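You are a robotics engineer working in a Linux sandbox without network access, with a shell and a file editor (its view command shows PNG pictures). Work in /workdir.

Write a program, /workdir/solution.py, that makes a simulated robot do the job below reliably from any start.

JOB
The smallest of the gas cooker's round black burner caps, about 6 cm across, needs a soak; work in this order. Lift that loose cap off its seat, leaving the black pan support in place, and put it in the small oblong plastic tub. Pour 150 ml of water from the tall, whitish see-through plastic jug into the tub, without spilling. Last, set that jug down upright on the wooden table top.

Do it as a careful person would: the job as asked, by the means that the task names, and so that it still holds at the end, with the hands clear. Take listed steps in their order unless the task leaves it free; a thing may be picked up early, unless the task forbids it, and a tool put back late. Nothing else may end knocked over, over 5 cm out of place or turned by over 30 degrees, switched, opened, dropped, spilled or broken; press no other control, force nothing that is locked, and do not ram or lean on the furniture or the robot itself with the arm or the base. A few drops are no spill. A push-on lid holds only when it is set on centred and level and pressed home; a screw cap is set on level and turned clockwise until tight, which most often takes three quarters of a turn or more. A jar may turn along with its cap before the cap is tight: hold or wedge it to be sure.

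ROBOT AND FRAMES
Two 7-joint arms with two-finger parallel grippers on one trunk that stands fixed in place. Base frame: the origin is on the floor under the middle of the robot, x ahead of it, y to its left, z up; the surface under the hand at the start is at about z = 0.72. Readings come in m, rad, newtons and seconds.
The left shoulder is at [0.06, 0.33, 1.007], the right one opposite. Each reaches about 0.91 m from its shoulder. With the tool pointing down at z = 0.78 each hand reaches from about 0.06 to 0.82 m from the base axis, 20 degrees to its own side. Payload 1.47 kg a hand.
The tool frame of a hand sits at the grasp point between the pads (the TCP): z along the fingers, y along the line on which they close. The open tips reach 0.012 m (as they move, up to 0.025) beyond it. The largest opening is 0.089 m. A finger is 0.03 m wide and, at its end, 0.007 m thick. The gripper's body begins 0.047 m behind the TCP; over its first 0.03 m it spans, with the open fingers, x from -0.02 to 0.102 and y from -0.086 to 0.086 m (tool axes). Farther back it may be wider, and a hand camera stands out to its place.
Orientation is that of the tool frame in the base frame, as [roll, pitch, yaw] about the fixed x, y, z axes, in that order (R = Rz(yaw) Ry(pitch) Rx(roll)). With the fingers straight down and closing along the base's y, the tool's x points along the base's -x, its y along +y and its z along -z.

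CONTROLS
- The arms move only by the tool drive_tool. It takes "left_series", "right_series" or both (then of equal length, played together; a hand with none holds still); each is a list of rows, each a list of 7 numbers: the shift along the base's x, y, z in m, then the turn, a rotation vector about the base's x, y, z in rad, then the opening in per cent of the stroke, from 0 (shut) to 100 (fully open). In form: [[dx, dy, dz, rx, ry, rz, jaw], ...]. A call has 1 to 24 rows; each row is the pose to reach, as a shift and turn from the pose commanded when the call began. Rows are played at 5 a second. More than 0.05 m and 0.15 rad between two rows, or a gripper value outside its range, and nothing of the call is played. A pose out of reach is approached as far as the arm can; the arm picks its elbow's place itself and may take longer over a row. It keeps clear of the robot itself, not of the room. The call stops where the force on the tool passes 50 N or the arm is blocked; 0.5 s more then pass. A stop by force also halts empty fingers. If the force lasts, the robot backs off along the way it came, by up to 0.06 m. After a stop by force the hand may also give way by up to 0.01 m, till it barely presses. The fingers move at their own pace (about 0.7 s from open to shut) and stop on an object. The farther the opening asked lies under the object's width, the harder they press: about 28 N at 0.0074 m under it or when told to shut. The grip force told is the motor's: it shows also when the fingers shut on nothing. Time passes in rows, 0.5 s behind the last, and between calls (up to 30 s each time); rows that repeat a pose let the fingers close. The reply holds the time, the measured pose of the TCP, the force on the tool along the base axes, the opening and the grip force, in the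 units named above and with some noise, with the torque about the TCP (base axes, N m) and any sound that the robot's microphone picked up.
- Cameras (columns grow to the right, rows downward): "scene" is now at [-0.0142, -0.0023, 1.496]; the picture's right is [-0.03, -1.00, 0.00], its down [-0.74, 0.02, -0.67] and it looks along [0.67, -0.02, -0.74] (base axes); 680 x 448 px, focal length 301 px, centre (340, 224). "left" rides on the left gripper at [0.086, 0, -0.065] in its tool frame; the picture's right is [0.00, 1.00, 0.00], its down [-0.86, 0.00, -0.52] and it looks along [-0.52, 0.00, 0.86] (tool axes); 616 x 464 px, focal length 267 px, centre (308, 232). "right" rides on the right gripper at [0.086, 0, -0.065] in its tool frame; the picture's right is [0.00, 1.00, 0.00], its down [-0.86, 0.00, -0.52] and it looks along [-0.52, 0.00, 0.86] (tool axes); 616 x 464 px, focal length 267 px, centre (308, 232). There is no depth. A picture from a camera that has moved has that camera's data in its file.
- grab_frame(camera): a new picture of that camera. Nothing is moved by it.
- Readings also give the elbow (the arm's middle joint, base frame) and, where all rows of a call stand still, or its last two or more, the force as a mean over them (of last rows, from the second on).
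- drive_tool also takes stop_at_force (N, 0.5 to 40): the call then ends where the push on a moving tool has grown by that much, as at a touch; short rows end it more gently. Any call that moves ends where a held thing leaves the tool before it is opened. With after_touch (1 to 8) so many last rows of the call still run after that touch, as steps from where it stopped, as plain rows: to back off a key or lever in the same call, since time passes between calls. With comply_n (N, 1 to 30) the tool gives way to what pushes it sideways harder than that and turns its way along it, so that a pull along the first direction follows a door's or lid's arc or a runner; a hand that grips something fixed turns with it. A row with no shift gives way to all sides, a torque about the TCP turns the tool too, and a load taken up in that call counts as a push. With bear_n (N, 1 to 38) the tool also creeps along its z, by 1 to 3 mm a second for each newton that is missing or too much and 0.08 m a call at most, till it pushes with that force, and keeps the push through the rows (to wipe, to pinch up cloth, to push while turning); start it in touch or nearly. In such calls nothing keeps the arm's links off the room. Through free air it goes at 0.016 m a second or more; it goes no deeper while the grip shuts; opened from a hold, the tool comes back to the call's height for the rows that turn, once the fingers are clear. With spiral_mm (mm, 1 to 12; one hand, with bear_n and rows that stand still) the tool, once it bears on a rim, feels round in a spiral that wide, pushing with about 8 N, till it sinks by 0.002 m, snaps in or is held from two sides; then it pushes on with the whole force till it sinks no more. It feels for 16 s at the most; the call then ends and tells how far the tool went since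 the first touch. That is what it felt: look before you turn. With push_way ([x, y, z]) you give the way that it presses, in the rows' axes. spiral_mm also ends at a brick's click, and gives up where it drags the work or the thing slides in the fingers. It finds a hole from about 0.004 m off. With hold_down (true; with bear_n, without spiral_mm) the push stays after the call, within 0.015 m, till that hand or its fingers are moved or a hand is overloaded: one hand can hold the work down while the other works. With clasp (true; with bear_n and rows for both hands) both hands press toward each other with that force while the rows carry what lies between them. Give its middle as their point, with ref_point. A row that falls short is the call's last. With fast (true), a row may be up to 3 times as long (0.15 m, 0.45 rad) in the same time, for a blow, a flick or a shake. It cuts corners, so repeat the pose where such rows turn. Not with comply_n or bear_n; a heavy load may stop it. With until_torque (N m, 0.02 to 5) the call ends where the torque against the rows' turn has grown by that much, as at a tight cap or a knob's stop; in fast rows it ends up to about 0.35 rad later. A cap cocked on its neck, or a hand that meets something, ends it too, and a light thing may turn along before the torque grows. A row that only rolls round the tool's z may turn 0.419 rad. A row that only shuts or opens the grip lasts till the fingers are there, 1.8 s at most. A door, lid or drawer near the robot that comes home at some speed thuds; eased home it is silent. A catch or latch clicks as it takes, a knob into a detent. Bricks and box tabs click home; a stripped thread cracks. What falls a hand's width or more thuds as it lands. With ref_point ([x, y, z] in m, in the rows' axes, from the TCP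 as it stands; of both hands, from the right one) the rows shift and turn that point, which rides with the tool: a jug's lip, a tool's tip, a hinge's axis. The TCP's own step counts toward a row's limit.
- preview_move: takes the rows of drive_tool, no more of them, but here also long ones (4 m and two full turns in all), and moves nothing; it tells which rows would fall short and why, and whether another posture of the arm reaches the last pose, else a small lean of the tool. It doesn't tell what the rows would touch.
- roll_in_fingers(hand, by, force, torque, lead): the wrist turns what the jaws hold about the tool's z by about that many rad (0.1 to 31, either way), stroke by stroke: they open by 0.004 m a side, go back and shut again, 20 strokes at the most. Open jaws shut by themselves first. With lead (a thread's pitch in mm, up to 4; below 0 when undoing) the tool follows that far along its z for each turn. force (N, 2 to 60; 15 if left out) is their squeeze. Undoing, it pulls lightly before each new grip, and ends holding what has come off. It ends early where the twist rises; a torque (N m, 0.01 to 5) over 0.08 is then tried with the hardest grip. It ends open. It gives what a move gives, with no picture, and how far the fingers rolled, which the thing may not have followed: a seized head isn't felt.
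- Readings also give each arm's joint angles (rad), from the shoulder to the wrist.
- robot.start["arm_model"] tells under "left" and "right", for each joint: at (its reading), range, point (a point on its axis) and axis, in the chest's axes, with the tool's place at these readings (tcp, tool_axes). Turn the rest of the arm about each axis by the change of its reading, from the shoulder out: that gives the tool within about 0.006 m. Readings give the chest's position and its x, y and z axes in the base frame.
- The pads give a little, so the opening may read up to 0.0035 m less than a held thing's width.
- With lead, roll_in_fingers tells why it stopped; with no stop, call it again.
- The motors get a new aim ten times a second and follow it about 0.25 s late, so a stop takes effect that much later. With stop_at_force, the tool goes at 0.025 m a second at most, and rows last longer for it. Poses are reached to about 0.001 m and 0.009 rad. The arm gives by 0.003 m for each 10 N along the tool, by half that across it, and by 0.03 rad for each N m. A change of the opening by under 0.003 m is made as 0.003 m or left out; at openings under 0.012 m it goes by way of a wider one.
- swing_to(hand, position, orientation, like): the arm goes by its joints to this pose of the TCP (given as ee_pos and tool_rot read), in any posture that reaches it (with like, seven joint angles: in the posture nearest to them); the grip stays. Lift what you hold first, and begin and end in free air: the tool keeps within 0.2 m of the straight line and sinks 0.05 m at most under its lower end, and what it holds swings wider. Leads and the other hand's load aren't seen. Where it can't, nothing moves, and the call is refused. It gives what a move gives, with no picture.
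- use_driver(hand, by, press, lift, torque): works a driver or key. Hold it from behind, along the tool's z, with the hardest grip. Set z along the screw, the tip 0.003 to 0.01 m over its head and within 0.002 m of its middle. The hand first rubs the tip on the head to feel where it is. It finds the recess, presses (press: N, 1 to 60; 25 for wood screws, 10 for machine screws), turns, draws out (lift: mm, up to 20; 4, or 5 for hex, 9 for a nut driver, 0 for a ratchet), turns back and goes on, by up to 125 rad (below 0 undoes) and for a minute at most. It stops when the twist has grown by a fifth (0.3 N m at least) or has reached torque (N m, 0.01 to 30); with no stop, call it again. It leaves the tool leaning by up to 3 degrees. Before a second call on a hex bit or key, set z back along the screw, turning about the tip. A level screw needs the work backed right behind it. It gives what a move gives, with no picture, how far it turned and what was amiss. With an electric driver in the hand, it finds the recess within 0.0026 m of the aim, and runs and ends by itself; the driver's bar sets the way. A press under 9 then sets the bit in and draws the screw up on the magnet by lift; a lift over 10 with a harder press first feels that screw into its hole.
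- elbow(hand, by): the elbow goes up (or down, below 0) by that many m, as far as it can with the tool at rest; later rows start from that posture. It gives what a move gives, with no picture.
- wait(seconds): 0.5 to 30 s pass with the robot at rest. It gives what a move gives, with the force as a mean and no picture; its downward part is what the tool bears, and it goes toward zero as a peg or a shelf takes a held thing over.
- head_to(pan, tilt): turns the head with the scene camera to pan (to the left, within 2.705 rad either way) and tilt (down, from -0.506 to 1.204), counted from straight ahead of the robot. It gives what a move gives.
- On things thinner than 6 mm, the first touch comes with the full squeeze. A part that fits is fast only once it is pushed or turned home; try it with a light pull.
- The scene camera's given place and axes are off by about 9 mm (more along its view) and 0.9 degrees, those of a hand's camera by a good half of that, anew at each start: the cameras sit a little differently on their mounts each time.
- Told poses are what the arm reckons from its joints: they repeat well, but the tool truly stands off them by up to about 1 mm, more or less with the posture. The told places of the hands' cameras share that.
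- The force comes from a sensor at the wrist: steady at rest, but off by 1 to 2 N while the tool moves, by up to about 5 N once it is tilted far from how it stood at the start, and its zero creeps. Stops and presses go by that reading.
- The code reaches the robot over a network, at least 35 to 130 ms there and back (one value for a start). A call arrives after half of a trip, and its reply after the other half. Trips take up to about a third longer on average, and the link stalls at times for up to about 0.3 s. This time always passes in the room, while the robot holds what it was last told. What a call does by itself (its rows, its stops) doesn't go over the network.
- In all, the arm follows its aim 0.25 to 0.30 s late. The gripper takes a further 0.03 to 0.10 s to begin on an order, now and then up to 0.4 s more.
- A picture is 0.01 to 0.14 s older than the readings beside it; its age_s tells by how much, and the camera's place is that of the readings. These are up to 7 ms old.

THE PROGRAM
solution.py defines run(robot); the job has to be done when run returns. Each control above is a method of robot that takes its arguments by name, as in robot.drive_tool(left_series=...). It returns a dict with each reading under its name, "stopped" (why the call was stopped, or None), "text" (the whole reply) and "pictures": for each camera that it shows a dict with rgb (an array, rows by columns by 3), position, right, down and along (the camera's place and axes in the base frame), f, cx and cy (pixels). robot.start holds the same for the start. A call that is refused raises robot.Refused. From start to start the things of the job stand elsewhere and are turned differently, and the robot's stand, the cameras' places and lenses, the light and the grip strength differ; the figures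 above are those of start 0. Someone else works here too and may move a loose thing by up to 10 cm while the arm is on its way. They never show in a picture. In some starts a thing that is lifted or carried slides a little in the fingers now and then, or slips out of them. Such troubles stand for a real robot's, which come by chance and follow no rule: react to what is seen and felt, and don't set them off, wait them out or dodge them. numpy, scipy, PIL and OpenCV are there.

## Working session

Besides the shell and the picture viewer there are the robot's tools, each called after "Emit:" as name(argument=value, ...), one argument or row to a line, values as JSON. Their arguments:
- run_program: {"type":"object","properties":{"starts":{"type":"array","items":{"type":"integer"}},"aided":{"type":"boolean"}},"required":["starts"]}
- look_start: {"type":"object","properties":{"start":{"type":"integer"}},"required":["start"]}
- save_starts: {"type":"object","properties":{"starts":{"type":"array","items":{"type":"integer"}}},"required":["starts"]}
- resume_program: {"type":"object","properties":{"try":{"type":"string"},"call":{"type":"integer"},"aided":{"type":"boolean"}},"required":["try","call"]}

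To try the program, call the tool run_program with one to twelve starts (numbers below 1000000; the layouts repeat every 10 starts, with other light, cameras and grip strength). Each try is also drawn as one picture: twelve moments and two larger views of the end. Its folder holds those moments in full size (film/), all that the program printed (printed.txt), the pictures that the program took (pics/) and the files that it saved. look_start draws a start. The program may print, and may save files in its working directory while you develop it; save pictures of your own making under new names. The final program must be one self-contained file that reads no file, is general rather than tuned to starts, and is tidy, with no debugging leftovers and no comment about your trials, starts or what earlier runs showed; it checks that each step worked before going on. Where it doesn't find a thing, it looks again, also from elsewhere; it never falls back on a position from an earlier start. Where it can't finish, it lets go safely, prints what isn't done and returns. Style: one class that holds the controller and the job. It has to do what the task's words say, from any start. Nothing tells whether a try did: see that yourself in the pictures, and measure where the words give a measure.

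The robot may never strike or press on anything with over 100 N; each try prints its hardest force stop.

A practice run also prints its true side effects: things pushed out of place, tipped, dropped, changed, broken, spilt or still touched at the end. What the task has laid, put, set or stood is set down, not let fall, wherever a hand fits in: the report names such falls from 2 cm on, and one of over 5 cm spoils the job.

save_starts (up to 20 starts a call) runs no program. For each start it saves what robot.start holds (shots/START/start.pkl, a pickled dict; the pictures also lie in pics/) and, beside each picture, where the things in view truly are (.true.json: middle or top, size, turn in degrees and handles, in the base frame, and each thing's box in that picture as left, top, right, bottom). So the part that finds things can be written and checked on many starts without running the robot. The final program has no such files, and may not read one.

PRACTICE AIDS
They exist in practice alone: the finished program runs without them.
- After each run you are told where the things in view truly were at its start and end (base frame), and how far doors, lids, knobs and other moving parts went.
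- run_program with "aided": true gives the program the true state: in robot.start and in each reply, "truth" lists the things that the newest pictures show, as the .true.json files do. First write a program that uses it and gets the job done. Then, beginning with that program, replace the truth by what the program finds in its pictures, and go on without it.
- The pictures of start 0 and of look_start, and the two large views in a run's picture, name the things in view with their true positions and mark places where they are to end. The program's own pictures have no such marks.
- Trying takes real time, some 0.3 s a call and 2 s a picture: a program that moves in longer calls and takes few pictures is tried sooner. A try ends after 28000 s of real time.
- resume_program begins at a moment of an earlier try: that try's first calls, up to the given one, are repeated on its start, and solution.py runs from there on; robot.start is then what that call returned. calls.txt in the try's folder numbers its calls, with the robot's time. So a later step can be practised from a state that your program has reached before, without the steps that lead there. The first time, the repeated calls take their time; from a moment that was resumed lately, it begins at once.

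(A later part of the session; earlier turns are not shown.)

Emit:
run_program(
  starts=[20,21,22,25,26,28],
  aided=true,
)

```text
start 20: the program ran to its end; ended at 222 s after 158 calls; force stops 0; side effects: burner cap front right is still touched; jug is still touched; picture: runs/012_start20/film.png
truly, at the start (base frame, m): small burner cap middle [0.701, -0.112, 0.83], turned 180.0 degrees; clear plastic tub middle [0.382, 0.004, 0.741], turned 163.0 degrees; plastic jug middle [0.62, 0.027, 0.937], turned -4.0 degrees; front right ring knob middle [0.567, -0.16, 0.767], turned to 0.0 degrees (shut 0.0, open 160.0); back right ring knob middle [0.567, -0.05, 0.767], turned to 0.0 degrees (shut 0.0, open 160.0); back left ring knob middle [0.567, 0.085, 0.767], turned to 0.0 degrees (shut 0.0, open 160.0)
truly, at the end (base frame, m): small burner cap middle [0.365, -0.071, 0.778], turned 177.0 degrees; clear plastic tub middle [0.376, 0.046, 0.741], turned 162.0 degrees; plastic jug middle [0.457, 0.501, 0.974], turned 13.0 degrees; back right ring knob middle [0.567, -0.05, 0.767], turned to 0.0 degrees (shut 0.0, open 160.0); back left ring knob middle [0.567, 0.085, 0.767], turned to 0.0 degrees (shut 0.0, open 160.0); front left ring knob middle [0.567, 0.195, 0.767], turned to 0.0 degrees (shut 0.0, open 160.0); milk jug middle [0.565, 0.635, 0.77], turned -80.0 degrees; bowl of boiled managu middle [0.655, 0.45, 0.76], turned 180.0 degrees; large burner cap middle [0.708, 0.151, 0.83], turned 180.0 degrees; right table drawer middle [0.434, 0.48, 0.616], slid to -0.0 (shut 0.0, open 0.32); salt dish middle [0.685, 0.63, 0.743], turned 180.0 degrees
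truly, parts that move: front right ring knob turns from 0 (shut) to 160 (open) degrees: 0 at the start, 0 to 0 on the way, 0 at the end; back right ring knob turns from 0 (shut) to 160 (open) degrees: 0 at the start, 0 to 0 on the way, 0 at the end; back left ring knob turns from 0 (shut) to 160 (open) degrees: 0 at the start, 0 to 0 on the way, 0 at the end; right table drawer slides from 0 (shut) to 320 (open) mm: -0 at the start, -0 to -0 on the way, -0 at the end; front left ring knob turns from 0 (shut) to 160 (open) degrees: 0 at the start, 0 to 0 on the way, 0 at the end
[  37.8] END cycle 0 True right
[  47.2] END dropped at x 0.000 [-0.007  0.003  0.007] tilt 6
Trouble in regain: the hand camera does not show how the jug is held
[ 112.6] END cycle 1 True right
[ 122.1] END dropped at x -0.082 [-0.056  0.043 -0.016] tilt 180
[ 163.9] END cycle 2 True right
[ 164.9] STOPPED 117 drive_tool stopped in row 10 (right hand): the held thing left the tool; the commanded pose is now the measured one [0.2, -1.8, -
Trouble in regain: the hand camera does not show the cap
Trouble in regain: the hand camera does not show the cap
[ 221.5] END cycle 3 True right
[ 221.5] END real 301 s cpu 7

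start 21: the program ran to its end; ended at 72 s after 55 calls; force stops 0; side effects: none; picture: runs/012_start21/film.png
truly, at the start (base frame, m): small burner cap middle [0.701, -0.062, 0.83], turned 180.0 degrees; clear plastic tub middle [0.285, 0.04, 0.741], turned -142.0 degrees; plastic jug middle [0.62, 0.077, 0.937], turned -4.0 degrees; front right ring knob middle [0.567, -0.11, 0.767], turned to 0.0 degrees (shut 0.0, open 160.0); back left ring knob middle [0.567, 0.135, 0.767], turned to 0.0 degrees (shut 0.0, open 160.0); front left ring knob middle [0.567, 0.245, 0.767], turned to 0.0 degrees (shut 0.0, open 160.0); back right ring knob middle [0.567, 0.0, 0.767], turned to 0.0 degrees (shut 0.0, open 160.0)
truly, at the end (base frame, m): small burner cap middle [0.436, -0.032, 0.725], turned 29.0 degrees; clear plastic tub middle [0.285, 0.04, 0.741], turned -142.0 degrees; plastic jug middle [0.62, 0.077, 0.937], turned -4.0 degrees; back right ring knob middle [0.567, 0.0, 0.767], turned to 0.0 degrees (shut 0.0, open 160.0); front right ring knob middle [0.567, -0.11, 0.767], turned to 0.0 degrees (shut 0.0, open 160.0); back left ring knob middle [0.567, 0.135, 0.767], turned to 0.0 degrees (shut 0.0, open 160.0); front left ring knob middle [0.567, 0.245, 0.767], turned to 0.0 degrees (shut 0.0, open 160.0); large burner cap middle [0.708, 0.201, 0.83], turned -180.0 degrees; milk jug middle [0.565, 0.685, 0.77], turned -80.0 degrees; bowl of boiled managu middle [0.655, 0.5, 0.76], turned 180.0 degrees; pan support middle [0.841, -0.056, 0.828], turned -180.0 degrees; right table drawer middle [0.434, 0.53, 0.616], slid to -0.0 (shut 0.0, open 0.32)
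truly, parts that move: front right ring knob turns from 0 (shut) to 160 (open) degrees: 0 at the start, 0 to 0 on the way, 0 at the end; back left ring knob turns from 0 (shut) to 160 (open) degrees: 0 at the start, 0 to 0 on the way, 0 at the end; front left ring knob turns from 0 (shut) to 160 (open) degrees: 0 at the start, 0 to 0 on the way, 0 at the end; back right ring knob turns from 0 (shut) to 160 (open) degrees: 0 at the start, 0 to 0 on the way, 0 at the end; right table drawer slides from 0 (shut) to 320 (open) mm: -0 at the start, -0 to -0 on the way, -0 at the end
[  37.3] END cycle 0 True right
[  47.2] END dropped at x -0.110 [-0.265  0.03  -0.1  ] tilt 180
[  70.3] END cycle 1 True right
[  70.3] STOPPED 55 drive_tool stopped in row 6 (right hand): the held thing left the tool; the commanded pose is now the measured one [0.1, 0.1, 0.0]
Traceback (most recent call last):
  File "solution.py", line 1320, in run
    _main(me)
    ~~~~~^^^^
  File "solution.py", line 1346, in _main
    me.move(h, at_height(me.tool(h), me.carry_height(False)), step=0.01)
    ~~~~~~~^^^^^^^^^^^^^^^^^^^^^^^^^^^^^^^^^^^^^^^^^^^^^^^^^^^^^^^^^^^^^
  File "solution.py", line 450, in move
    raise RuntimeError(f"the {hand} arm was stopped: {stopped}")
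RuntimeError: the right arm was stopped: stopped in row 6 (right hand): the held thing left the tool; the commanded pose is now the measured one

[  71.8] END real 98 s cpu 3

start 22: the program ran to its end; ended at 253 s after 179 calls; force stops 0; side effects: burner cap front right was dropped, not set down; small burner cap was let fall 5 cm into its place; picture: runs/012_start22/film.png
truly, at the start (base frame, m): small burner cap middle [0.701, -0.012, 0.83], turned 180.0 degrees; clear plastic tub middle [0.447, 0.44, 0.741], turned -34.0 degrees; plastic jug middle [0.62, 0.127, 0.937], turned -4.0 degrees; work table top [0.711, 0.69, 0.72], turned 180.0 degrees; back right ring knob middle [0.567, 0.05, 0.767], turned to 0.0 degrees (shut 0.0, open 160.0); front right ring knob middle [0.567, -0.06, 0.767], turned to 0.0 degrees (shut 0.0, open 160.0)
truly, at the end (base frame, m): small burner cap middle [0.286, -0.124, 0.725], turned -150.0 degrees; clear plastic tub middle [0.447, 0.44, 0.741], turned -34.0 degrees; plastic jug middle [0.426, 0.127, 0.826], turned -22.0 degrees; front right ring knob middle [0.567, -0.06, 0.767], turned to 0.0 degrees (shut 0.0, open 160.0); back right ring knob middle [0.567, 0.05, 0.767], turned to 0.0 degrees (shut 0.0, open 160.0); oven mitt middle [0.655, -0.577, 0.954]; back left ring knob middle [0.567, 0.185, 0.767], turned to 0.0 degrees (shut 0.0, open 160.0)
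truly, parts that move: back right ring knob turns from 0 (shut) to 160 (open) degrees: 0 at the start, 0 to 0 on the way, 0 at the end; front right ring knob turns from 0 (shut) to 160 (open) degrees: 0 at the start, 0 to 0 on the way, 0 at the end; front left ring knob turns from 0 (shut) to 160 (open) degrees: 0 at the start, 0 to 0 on the way, 0 at the end; back left ring knob turns from 0 (shut) to 160 (open) degrees: 0 at the start, 0 to 0 on the way, 0 at the end; right table drawer slides from 0 (shut) to 320 (open) mm: -0 at the start, -0 to -0 on the way, -0 at the end
[  38.3] STOPPED 29 drive_tool stopped in row 1 (right hand): the held thing left the tool; the commanded pose is now the measured one [0.0, 0.1, 0.0]
Trouble in regain: the right arm was stopped: stopped in row 1 (right hand): the held thing left the tool; the commanded pose is now the measured one
[  67.6] < take_jug  END volume 367.3037716615697 opening 0.0157
[ 133.2] END cycle 0 True right
[ 142.2] END dropped at x 0.000 [0.003 0.005 0.008] tilt 6
[ 168.4] STOPPED 122 drive_tool stopped in row 8 (right hand): the held thing left the tool; the commanded pose is now the measured one [0.0, -0.1, -5
Trouble in regain: the right arm was stopped: stopped in row 8 (right hand): the held thing left the tool; the commanded pose is now the measured one
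[ 196.4] END set-down weight 546.4 volume 367.3
[ 218.1] STOPPED 157 drive_tool stopped in row 8 (left hand): the held thing left the tool; the commanded pose is now the measured one [-0.1, -0.1, 0.
Trouble in regain: the left arm was stopped: stopped in row 8 (left hand): the held thing left the tool; the commanded pose is now the measured one
[ 250.7] STOPPED 179 drive_tool stopped in row 8 (left hand): the held thing left the tool; the commanded pose is now the measured one [-0.2, -0.2, -0
Trouble in regain: the left arm was stopped: stopped in row 8 (left hand): the held thing left the tool; the commanded pose is now the measured one
[ 252.9] END cycle 1 False left
[ 252.9] END real 319 s cpu 8

start 25: the program ran to its end; ended at 156 s after 125 calls; force stops 0; side effects: jug is still touched; small burner cap was let fall 3 cm into its place; picture: runs/012_start25/film.png
truly, at the start (base frame, m): small burner cap middle [0.701, -0.062, 0.83], turned 180.0 degrees; clear plastic tub middle [0.273, -0.133, 0.741], turned -26.0 degrees; plastic jug middle [0.62, 0.077, 0.937], turned -4.0 degrees; back left ring knob middle [0.567, 0.135, 0.767], turned to 0.0 degrees (shut 0.0, open 160.0); back right ring knob middle [0.567, 0.0, 0.767], turned to 0.0 degrees (shut 0.0, open 160.0); front left ring knob middle [0.567, 0.245, 0.767], turned to 0.0 degrees (shut 0.0, open 160.0); large burner cap middle [0.708, 0.201, 0.83], turned -180.0 degrees; front right ring knob middle [0.567, -0.11, 0.767], turned to 0.0 degrees (shut 0.0, open 160.0)
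truly, at the end (base frame, m): small burner cap middle [0.652, -0.03, 0.838], turned -162.0 degrees; clear plastic tub middle [0.273, -0.133, 0.741], turned -26.0 degrees; plastic jug middle [0.459, 0.5, 0.977], turned 12.0 degrees; front right ring knob middle [0.567, -0.11, 0.767], turned to 0.0 degrees (shut 0.0, open 160.0); back right ring knob middle [0.567, 0.0, 0.767], turned to 0.0 degrees (shut 0.0, open 160.0); pan support middle [0.841, -0.056, 0.828], turned -180.0 degrees; back left ring knob middle [0.567, 0.135, 0.767], turned to 0.0 degrees (shut 0.0, open 160.0); aluminium pot middle [0.96, -0.083, 0.92], turned -180.0 degrees; large burner cap middle [0.708, 0.201, 0.83], turned -180.0 degrees; wooden spatula middle [0.913, 0.118, 0.946], turned 64.0 degrees; pan support middle [0.841, 0.205, 0.828], turned 180.0 degrees; milk jug middle [0.565, 0.685, 0.77], turned -80.0 degrees; bowl of boiled managu middle [0.655, 0.5, 0.76], turned 180.0 degrees; front left ring knob middle [0.567, 0.245, 0.767], turned to 0.0 degrees (shut 0.0, open 160.0); right table drawer middle [0.434, 0.53, 0.616], slid to -0.0 (shut 0.0, open 0.32); black cooking pot middle [0.973, 0.191, 0.91], turned -180.0 degrees
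truly, parts that move: back left ring knob turns from 0 (shut) to 160 (open) degrees: 0 at the start, 0 to 0 on the way, 0 at the end; back right ring knob turns from 0 (shut) to 160 (open) degrees: 0 at the start, 0 to 0 on the way, 0 at the end; front left ring knob turns from 0 (shut) to 160 (open) degrees: 0 at the start, 0 to 0 on the way, 0 at the end; front right ring knob turns from 0 (shut) to 160 (open) degrees: 0 at the start, 0 to 0 on the way, 0 at the end; right table drawer slides from 0 (shut) to 320 (open) mm: -0 at the start, -0 to -0 on the way, -0 at the end
[  37.2] END cycle 0 True right
[  46.3] END dropped at x 0.000 [ 0.001 -0.004  0.006] tilt 5
[  72.2] END cycle 1 True right
[  81.3] END dropped at x -0.055 [-0.049  0.032  0.011] tilt 90
[ 109.9] < take_jug  END volume 296.967380224261 opening 0.0157
Trouble in regain: the hand camera does not show the cap
Trouble in regain: the hand camera does not show the cap
Trouble in regain: the hand camera does not show the cap
[ 155.5] END cycle 2 False None
[ 155.5] END real 200 s cpu 5

start 26: the program ran to its end; ended at 127 s after 87 calls; force stops 0; side effects: jug is still touched; small burner cap was let fall 5 cm into its place; picture: runs/012_start26/film.png
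truly, at the start (base frame, m): small burner cap middle [0.751, -0.062, 0.83], turned 180.0 degrees; clear plastic tub middle [0.494, 0.083, 0.741], turned 45.0 degrees; plastic jug middle [0.67, 0.077, 0.937], turned -4.0 degrees; front right ring knob middle [0.617, -0.11, 0.767], turned to 0.0 degrees (shut 0.0, open 160.0); back right ring knob middle [0.617, 0.0, 0.767], turned to 0.0 degrees (shut 0.0, open 160.0); back left ring knob middle [0.617, 0.135, 0.767], turned to 0.0 degrees (shut 0.0, open 160.0); front left ring knob middle [0.617, 0.245, 0.767], turned to 0.0 degrees (shut 0.0, open 160.0)
truly, at the end (base frame, m): small burner cap middle [0.7, -0.034, 0.819], turned 140.0 degrees; clear plastic tub middle [0.494, 0.083, 0.741], turned 45.0 degrees; plastic jug middle [0.457, 0.504, 0.975], turned 12.0 degrees; right table drawer middle [0.484, 0.53, 0.616], slid to -0.0 (shut 0.0, open 0.32); bowl of boiled managu middle [0.705, 0.5, 0.76], turned 180.0 degrees; milk jug middle [0.615, 0.685, 0.77], turned -80.0 degrees; large burner cap middle [0.758, 0.201, 0.83], turned 180.0 degrees
truly, parts that move: front right ring knob turns from 0 (shut) to 160 (open) degrees: 0 at the start, 0 to 0 on the way, 0 at the end; back right ring knob turns from 0 (shut) to 160 (open) degrees: 0 at the start, 0 to 0 on the way, 0 at the end; back left ring knob turns from 0 (shut) to 160 (open) degrees: 0 at the start, 0 to 0 on the way, 0 at the end; front left ring knob turns from 0 (shut) to 160 (open) degrees: 0 at the start, 0 to 0 on the way, 0 at the end; right table drawer slides from 0 (shut) to 320 (open) mm: -0 at the start, -0 to -0 on the way, -0 at the end
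[  39.8] END cycle 0 True right
[  49.9] END dropped at x -0.029 [-0.051  0.028 -0.006] tilt 22
[  76.8] < take_jug  END volume 294.9286442405708 opening 0.0156
Trouble in regain: the hand camera does not show the cap
Trouble in regain: the right hand fell short of its aim
Trouble in regain: the right hand fell short of its aim
[ 127.3] END cycle 1 False None
[ 127.3] END real 151 s cpu 4

start 28: the program ran to its end; ended at 160 s after 120 calls; force stops 0; side effects: jug is still touched; small burner cap was let fall 5 cm into its place; picture: runs/012_start28/film.png
truly, at the start (base frame, m): small burner cap middle [0.701, -0.062, 0.83], turned 180.0 degrees; clear plastic tub middle [0.378, -0.048, 0.741], turned 116.0 degrees; plastic jug middle [0.62, 0.077, 0.937], turned -4.0 degrees; front right ring knob middle [0.567, -0.11, 0.767], turned to 0.0 degrees (shut 0.0, open 160.0); back left ring knob middle [0.567, 0.135, 0.767], turned to 0.0 degrees (shut 0.0, open 160.0); front left ring knob middle [0.567, 0.245, 0.767], turned to 0.0 degrees (shut 0.0, open 160.0); back right ring knob middle [0.567, 0.0, 0.767], turned to 0.0 degrees (shut 0.0, open 160.0)
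truly, at the end (base frame, m): small burner cap middle [0.761, -0.124, 0.811], turned 148.0 degrees; clear plastic tub middle [0.378, -0.048, 0.741], turned 116.0 degrees; plastic jug middle [0.459, 0.499, 0.978], turned 11.0 degrees; pan support middle [0.841, -0.056, 0.828], turned 180.0 degrees; aluminium pot middle [0.977, -0.081, 0.92], turned -178.0 degrees; front right ring knob middle [0.567, -0.11, 0.767], turned to 0.0 degrees (shut 0.0, open 160.0); back right ring knob middle [0.567, 0.0, 0.767], turned to 0.0 degrees (shut 0.0, open 160.0); wooden spatula middle [0.913, 0.117, 0.946], turned 64.0 degrees; large burner cap middle [0.708, 0.201, 0.83], turned 180.0 degrees; pan support middle [0.841, 0.205, 0.828], turned 180.0 degrees; back left ring knob middle [0.567, 0.135, 0.767], turned to 0.0 degrees (shut 0.0, open 160.0); black cooking pot middle [0.973, 0.191, 0.91], turned 180.0 degrees; groundnut paste middle [1.026, 0.15, 0.873]; milk jug middle [0.565, 0.685, 0.77], turned -80.0 degrees; bowl of boiled managu middle [0.655, 0.5, 0.76], turned 180.0 degrees; front left ring knob middle [0.567, 0.245, 0.767], turned to 0.0 degrees (shut 0.0, open 160.0)
truly, parts that move: front right ring knob turns from 0 (shut) to 160 (open) degrees: 0 at the start, 0 to 0 on the way, 0 at the end; back left ring knob turns from 0 (shut) to 160 (open) degrees: 0 at the start, 0 to 0 on the way, 0 at the end; front left ring knob turns from 0 (shut) to 160 (open) degrees: 0 at the start, 0 to 0 on the way, 0 at the end; back right ring knob turns from 0 (shut) to 160 (open) degrees: 0 at the start, 0 to 0 on the way, 0 at the end; right table drawer slides from 0 (shut) to 320 (open) mm: -0 at the start, -0 to -0 on the way, -0 at the end
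[  39.3] END cycle 0 True right
[  48.0] END dropped at x -0.000 [ 0.019 -0.054 -0.006] tilt 22
[  76.9] < take_jug  END volume 339.7808358817533 opening 0.0156
Trouble in regain: the right hand fell short of its aim
Trouble in regain: the right hand fell short of its aim
Trouble in regain: the right hand fell short of its aim
[ 160.0] END cycle 1 False None
[ 160.0] END real 242 s cpu 7
```

```bash
cd /workdir && cat dev/calls.py; python3 dev/calls.py 12s22 24-30 right; python3 dev/calls.py 12s22 116-123 right;  python3 dev/calls.py 12s22 152-158 left; python3 dev/calls.py 12s22 174-179 left; python3 dev/calls.py 12s21 49-55 right; python3 dev/calls.py 12s20 108-118 right
```

```text
import sys; sys.path.insert(0,'/workdir/dev')
from show import *
L=lg(sys.argv[1]); lo,hi=map(int,sys.argv[2].split('-')); h=sys.argv[3]
for n,name,k,r,t in L['calls']:
    if lo<=n<=hi and name not in('grab_frame','preview_move'):
        print(n,name,'t%.1f'%r['clock'],np.round(r[h+'_ee_pos'],4),'open %.4f'%r[h+'_opening'],'F',r[h+'_finger_force'],r[h+'_contact_force'],len(k.get(h+'_series',[])),(r.get('stopped') or '')[:60])
24 drive_tool t29.0 [ 0.7015 -0.0123  0.8751] open 0.0819 F 0.2 [-0.2, -0.1, 0.0] 2 
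25 drive_tool t32.2 [ 0.7017 -0.0132  0.8395] open 0.0819 F 0.0 [-0.1, 0.1, 0.2] 13 
26 drive_tool t33.7 [ 0.7017 -0.013   0.8396] open 0.0637 F 28.2 [-0.1, 0.0, 0.2] 1 
27 drive_tool t35.5 [ 0.7016 -0.0132  0.8819] open 0.0637 F 28.1 [-0.3, 0.0, -0.5] 6 
28 drive_tool t38.3 [ 0.6189 -0.0076  0.8823] open 0.0573 F 3.0 [0.1, -0.1, 0.3] 10 
29 drive_tool t38.8 [ 0.6167 -0.0071  0.8823] open 0.0160 F 4.1 [-0.4, 0.1, 0.3] 9 stopped in row 1 (right hand): the held thing left the tool;
30 drive_tool t42.7 [ 0.3596 -0.3603  1.0302] open 0.0000 F 21.1 [-0.1, 0.0, 0.2] 17 
117 drive_tool t159.2 [ 0.7042 -0.0066  0.8748] open 0.0819 F 0.1 [-0.5, -0.1, 0.1] 2 
118 drive_tool t162.2 [ 0.704  -0.0073  0.8416] open 0.0819 F 0.1 [-0.5, -0.1, 0.2] 12 
119 drive_tool t163.9 [ 0.701  -0.0109  0.843 ] open 0.0640 F 28.2 [-9.6, -6.7, 4.9] 1 
120 drive_tool t165.7 [ 0.7044 -0.0076  0.8806] open 0.0640 F 27.1 [-0.4, -0.1, -0.1] 6 
121 drive_tool t168.4 [ 0.6186 -0.0077  0.8823] open 0.0640 F 27.3 [-0.5, 0.0, -0.3] 10 
122 drive_tool t170.5 [ 0.4053 -0.0082  0.8817] open 0.0038 F 3.5 [-0.6, -0.3, 0.1] 9 stopped in row 8 (right hand): the held thing left the tool;
123 drive_tool t173.6 [ 0.3596 -0.3603  1.0299] open 0.0000 F 22.5 [-0.7, 0.0, 0.3] 13 
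153 drive_tool t213.4 [ 0.2869 -0.1218  0.7518] open 0.0819 F 0.0 [-0.1, -0.1, 0.3] 3 
154 drive_tool t215.6 [ 0.2877 -0.1225  0.7347] open 0.0819 F 0.3 [-0.2, -0.2, 0.9] 9 stopped in row 8 (left hand): the force on the tool changed 
155 drive_tool t216.5 [ 0.2873 -0.122   0.7399] open 0.0819 F 0.1 [-0.2, -0.2, -0.1] 2 
156 drive_tool t218.1 [ 0.287  -0.1225  0.7403] open 0.0637 F 27.6 [1.1, 0.2, 2.6] 1 
157 drive_tool t220.5 [ 0.2871 -0.1223  0.7937] open 0.0285 F 3.3 [-0.1, -0.1, 0.1] 8 stopped in row 8 (left hand): the held thing left the tool; 
158 drive_tool t223.5 [0.3285 0.1463 0.9572] open 0.0000 F 22.3 [-0.1, -0.2, 0.1] 11 
175 drive_tool t246.0 [ 0.2865 -0.1221  0.7517] open 0.0816 F 0.0 [0.0, 0.0, 0.2] 3 
176 drive_tool t248.2 [ 0.2878 -0.1221  0.7348] open 0.0819 F 0.5 [-0.4, -0.1, 1.2] 9 stopped in row 8 (left hand): the force on the tool changed 
177 drive_tool t249.2 [ 0.2861 -0.1222  0.7395] open 0.0816 F 0.1 [0.0, -0.2, -0.1] 2 
178 drive_tool t250.7 [ 0.2869 -0.1223  0.7404] open 0.0637 F 28.0 [-0.2, 0.4, 2.7] 1 
179 drive_tool t252.9 [ 0.2869 -0.1227  0.7935] open 0.0339 F 3.1 [-0.2, -0.2, -0.1] 8 stopped in row 8 (left hand): the held thing left the tool; 
50 drive_tool t63.1 [ 0.4358 -0.0315  0.7518] open 0.0818 F 0.0 [0.0, 0.1, 0.3] 3 
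51 drive_tool t65.3 [ 0.4373 -0.0304  0.7345] open 0.0818 F 0.2 [0.3, 0.7, 0.6] 9 stopped in row 8 (right hand): the force on the tool changed
52 drive_tool t66.3 [ 0.4369 -0.0318  0.74  ] open 0.0818 F 0.1 [0.4, 0.2, 0.1] 2 
53 drive_tool t68.1 [ 0.437  -0.0313  0.7402] open 0.0637 F 27.9 [-0.1, -0.5, 2.7] 1 
54 drive_tool t70.3 [ 0.4371 -0.0312  0.7921] open 0.0637 F 27.3 [0.3, 0.8, -0.5] 8 
55 drive_tool t71.8 [ 0.4372 -0.0313  0.8476] open 0.0125 F 3.4 [0.3, 0.8, 0.3] 10 stopped in row 6 (right hand): the held thing left the tool;
108 drive_tool t148.2 [ 0.6521 -0.0601  0.8756] open 0.0744 F 0.0 [0.0, 0.4, 0.4] 3 
109 drive_tool t151.0 [ 0.6514 -0.06    0.8437] open 0.0744 F 0.1 [-0.2, 0.2, 0.7] 11 
110 drive_tool t153.5 [ 0.6515 -0.0594  0.8239] open 0.0744 F 0.0 [-0.2, -0.1, 1.6] 10 stopped in row 10 (right hand): the force on the tool change
111 drive_tool t154.6 [ 0.651  -0.0595  0.8259] open 0.0744 F 0.1 [0.0, 0.3, 0.4] 2 
112 drive_tool t156.1 [ 0.6514 -0.0597  0.827 ] open 0.0632 F 28.0 [0.3, 0.5, 2.9] 1 
113 drive_tool t158.3 [ 0.6512 -0.0594  0.8811] open 0.0632 F 27.9 [-0.2, 0.4, -0.2] 8 
114 drive_tool t161.1 [ 0.6514 -0.0601  0.8813] open 0.0632 F 27.9 [-0.4, 0.1, -0.1] 11 
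115 drive_tool t163.9 [ 0.4002 -0.0606  0.8819] open 0.0632 F 27.9 [-0.2, 0.6, 0.1] 11 
116 drive_tool t164.9 [ 0.4002 -0.0604  0.8817] open 0.0632 F 27.8 [-0.2, 0.4, 0.2] 2 
117 drive_tool t167.7 [ 0.6126 -0.1082  0.8819] open 0.0000 F 21.3 [-0.1, 0.2, 0.2] 11 stopped in row 10 (right hand): the held thing left the tool
118 drive_tool t171.4 [ 0.3598 -0.3604  1.0299] open 0.0000 F 21.2 [0.0, 0.3, 0.3] 15 
```

View /workdir/runs/012_start22/film.png

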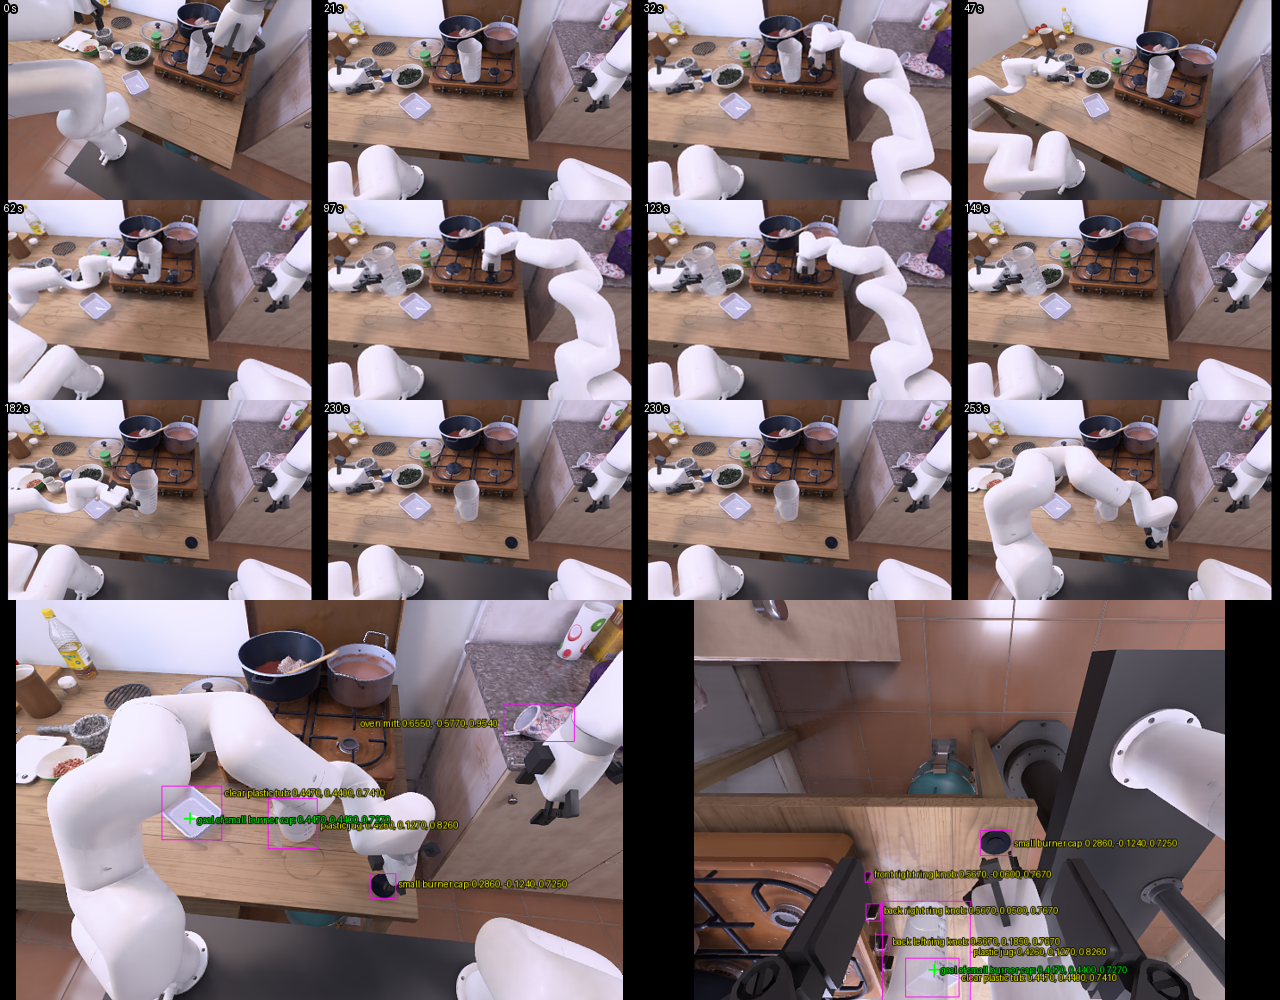

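```bash
cd /workdir && for s in 26 28; do echo == $s; sed -n '/END dropped/,$p' runs/012_start$s/dev.txt | grep -v "search\|   fit\|roll_toward\|> park\|< park\|carry_jug\|watch_jug\|feel" | cut -c1-230 | head -64; done
```

```text
== 26
[  49.9] END dropped at x -0.029 [-0.051  0.028 -0.006] tilt 22
[  57.7] > find_tub call 38
[  57.7] < find_tub True (0.4942 0.0795 0.7186 y45.0 t0.0) cap [ 0.7   -0.034  0.819] y140.0 t22 tub [0.494 0.083 0.741] y45.0 t0 jug [0.67  0.077 0.937] y-4.0 t0
[  57.7] > cap_in_tub call 40
[  57.7] < cap_in_tub False 
[  57.7]    sight cap 42_scene (0.5782 0.1917 0.8250 y-0.0 t-0.0)
[  57.7] > take_cap call 42 (0.5782 0.1917 0.8250 y-0.0 t-0.0)
[  57.7] > approach_cap call 42 right
[  57.7]    sight jug 43_scene (0.6882 0.0703 0.8310 y-2.2 t0.0)
[  57.7] > clear_jug_from call 43 right
[  57.7] > take_jug call 43
[  57.7]    sight jug 44_scene (0.6882 0.0703 0.8310 y-0.9 t0.0)
[  76.8] < take_jug  END volume 294.9286442405708 opening 0.0156
[  82.7] < clear_jug_from  
[  90.6] > refine_cap call 63 0.11
[  90.6] ! refine_cap RuntimeError('the hand camera does not show the cap') L[ 0.93 -1.21 -1.64  2.07  0.3   1.55 -1.68] R[ 0.46  0.83  0.56  1.04 -0.44  1.25  1.74]
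[  90.6] ! approach_cap RuntimeError('the hand camera does not show the cap') L[ 0.93 -1.21 -1.64  2.07  0.3   1.55 -1.68] R[ 0.46  0.83  0.56  1.04 -0.44  1.25  1.74]
[  90.6] ! take_cap RuntimeError('the hand camera does not show the cap') L[ 0.93 -1.21 -1.64  2.07  0.3   1.55 -1.68] R[ 0.46  0.83  0.56  1.04 -0.44  1.25  1.74]
[  99.5] > find_tub call 67
[  99.5] < find_tub True (0.4942 0.0795 0.7186 y45.0 t0.0) cap [ 0.7   -0.034  0.819] y140.0 t22 tub [0.494 0.083 0.741] y45.0 t0 jug [0.457 0.504 0.975] y12.0 t8
[  99.5] > cap_in_tub call 69
[  99.5] < cap_in_tub False 
[  99.5]    sight cap 71_scene (0.7705 0.3833 0.8250 y-0.2 t0.0)
[  99.5] > take_cap call 71 (0.7705 0.3833 0.8250 y-0.0 t-0.0)
[  99.5] > approach_cap call 71 right
[  99.5] > clear_jug_from call 71 right
[  99.5] < clear_jug_from  
[ 109.0] ! approach_cap RuntimeError('the right hand fell short of its aim') L[ 0.93 -1.21 -1.64  2.07  0.3   1.55 -1.68] R[ 0.92  1.18  0.5   0.42 -0.59  1.21  1.93]
[ 109.0] ! take_cap RuntimeError('the right hand fell short of its aim') L[ 0.93 -1.21 -1.64  2.07  0.3   1.55 -1.68] R[ 0.92  1.18  0.5   0.42 -0.59  1.21  1.93]
[ 118.9] > find_tub call 79
[ 118.9] < find_tub True (0.4942 0.0795 0.7186 y45.0 t0.0) cap [ 0.7   -0.034  0.819] y140.0 t22 tub [0.494 0.083 0.741] y45.0 t0 jug [0.457 0.504 0.975] y12.0 t9
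[ 118.9] > cap_in_tub call 81
[ 118.9] < cap_in_tub False 
[ 118.9]    sight cap 83_scene (0.8164 0.4997 0.7186 y0.0 t0.0)
[ 118.9] > take_cap call 83 (0.6984 0.4300 0.8250 y-0.0 t-0.0)
[ 118.9] > approach_cap call 83 right
[ 118.9] > clear_jug_from call 83 right
[ 118.9] < clear_jug_from  
[ 127.3] ! approach_cap RuntimeError('the right hand fell short of its aim') L[ 0.93 -1.21 -1.64  2.07  0.3   1.55 -1.68] R[ 1.06  1.2   0.49  0.38 -0.6   1.24  2.05]
[ 127.3] ! take_cap RuntimeError('the right hand fell short of its aim') L[ 0.93 -1.21 -1.64  2.07  0.3   1.55 -1.68] R[ 1.06  1.2   0.49  0.38 -0.6   1.24  2.05]
[ 127.3] END cycle 1 False None
[ 127.3] END real 151 s cpu 4
== 28
[  48.0] END dropped at x -0.000 [ 0.019 -0.054 -0.006] tilt 22
[  54.1] > find_tub call 40
[  54.1] < find_tub True (0.3788 -0.0549 0.7207 y116.4 t0.0) cap [ 0.72  -0.116  0.819] y148.0 t22 tub [ 0.378 -0.048  0.741] y116.0 t0 jug [0.62  0.077 0.937] y-4.0 t0
[  54.1] > cap_in_tub call 42
[  54.1] < cap_in_tub False 
[  58.8] > take_cap call 50 (0.6712 -0.0617 0.8249 y-0.0 t-0.0)
[  58.8] > approach_cap call 50 right
[  58.8]    sight jug 51_scene (0.6146 0.0629 0.8310 y4.5 t0.0)
[  58.8] > clear_jug_from call 51 right
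[  58.8] > take_jug call 51
[  58.8]    sight jug 52_scene (0.6143 0.0626 0.8310 y-1.8 t0.0)
[  76.9] < take_jug  END volume 339.7808358817533 opening 0.0156
[  83.3] < clear_jug_from  
[  88.7] > refine_cap call 70 0.11
[  88.7] < refine_cap  (0.7202 -0.1157 0.8160 y-0.0 t-0.0) cap [ 0.72  -0.116  0.819] y148.0 t22 tub [ 0.37 tool [ 0.6561 -0.1015  0.9346]
[  88.7] < approach_cap  
[  88.7] > hover call 70 right
[  88.7] > clear_jug_from call 70 right 0.012
[  88.7] < clear_jug_from  
[  90.4] < hover  
[  90.4] > refine_cap call 72 0.04
[  90.4] < refine_cap  (0.7202 -0.1142 0.8153 y-0.0 t-0.0) cap [ 0.72  -0.116  0.819] y148.0 t22 tub [ 0.37 tool [ 0.7202 -0.1154  0.8854]
[  90.4] > slide_cap call 72 right
[  90.4] > clear_jug_from call 72 right 0.012
[  90.4] < clear_jug_from  
[  96.2] touch 76 drive_tool stopped in row 4 (right hand): the [-0.2, 0.4, -5.2] [-0.4, -0.6, 1.1]
[ 102.2] ! slide_cap RuntimeError('the right hand fell short of its aim') L[ 0.94 -1.2  -1.64  2.06  0.3   1.55 -1.68] R[ 0.27  1.18  0.09  0.49 -0.09  1.46  0.32]
[ 102.2] ! take_cap RuntimeError('the right hand fell short of its aim') L[ 0.94 -1.2  -1.64  2.06  0.3   1.55 -1.68] R[ 0.27  1.18  0.09  0.49 -0.09  1.46  0.32]
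[ 111.9] > find_tub call 84
[ 111.9] < find_tub True (0.3788 -0.0549 0.7207 y116.4 t0.0) cap [ 0.724 -0.12   0.811] y148.0 t0 tub [ 0.378 -0.048  0.741] y116.0 t0 jug [0.459 0.499 0.978] y11.0 t8
[ 111.9] > cap_in_tub call 86
[ 111.9] < cap_in_tub False 
[ 111.9]    sight cap 88_scene (0.7856 -0.1392 0.7207 y-0.2 t-0.0)
[ 111.9] > take_cap call 88 (0.6775 -0.1200 0.8250 y-0.0 t-0.0)
[ 111.9] > approach_cap call 88 right
[ 111.9] > clear_jug_from call 88 right
[ 111.9] < clear_jug_from  
[ 117.5] > refine_cap call 91 0.11
[ 117.5] < refine_cap  (0.7250 -0.1193 0.8080 y-0.0 t-0.0) cap [ 0.724 -0.12   0.811] y148.0 t0 tub [ 0.378 tool [ 0.6626 -0.1602  0.9348]
[ 117.5] < approach_cap  
[ 117.5] > hover call 91 right
[ 117.5] > clear_jug_from call 91 right 0.012
[ 117.5] < clear_jug_from  
[ 119.2] < hover  
[ 119.2] > refine_cap call 93 0.04
[ 119.2] < refine_cap  (0.7247 -0.1197 0.8071 y-0.0 t-0.0) cap [ 0.724 -0.12   0.811] y148.0 t0 tub [ 0.378 tool [ 0.7251 -0.12    0.8858]
[ 119.2] > slide_cap call 93 right
[ 119.2] > clear_jug_from call 93 right 0.012
[ 119.2] < clear_jug_from  
[ 125.2] touch 97 drive_tool stopped in row 7 (right hand): the [-0.1, 0.5, -5.2] [-0.2, -0.1, 0.5]
[ 132.0] ! slide_cap RuntimeError('the right hand fell short of its aim') L[ 0.94 -1.2  -1.64  2.06  0.3   1.55 -1.68] R[ 0.28  1.19  0.05  0.49 -0.04  1.46  0.3 ]
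[ 132.0] ! take_cap RuntimeError('the right hand fell short of its aim') L[ 0.94 -1.2  -1.64  2.06  0.3   1.55 -1.68] R[ 0.28  1.19  0.05  0.49 -0.04  1.46  0.3 ]
[ 140.1] > find_tub call 104
[ 140.1] < find_tub True (0.3788 -0.0549 0.7207 y116.4 t0.0) cap [ 0.747 -0.123  0.811] y148.0 t0 tub [ 0.378 -0.048  0.741] y116.0 t0 jug [0.459 0.499 0.978] y11.0 t8
[ 140.1] > cap_in_tub call 106
[ 140.1] < cap_in_tub False 
[ 140.1]    sight cap 108_scene (0.8084 -0.1415 0.7207 y0.0 t-0.0)
[ 140.1] > take_cap call 108 (0.6972 -0.1220 0.8250 y-0.0 t-0.0)
[ 140.1] > approach_cap call 108 right
[ 140.1] > clear_jug_from call 108 right
[ 140.1] < clear_jug_from  
[ 145.8] > refine_cap call 111 0.11
[ 145.8] < refine_cap  (0.7471 -0.1224 0.8083 y-0.0 t-0.0) cap [ 0.747 -0.123  0.811] y148.0 t0 tub [ 0.378 tool [ 0.6818 -0.1626  0.9348]
[ 145.8] < approach_cap  
```

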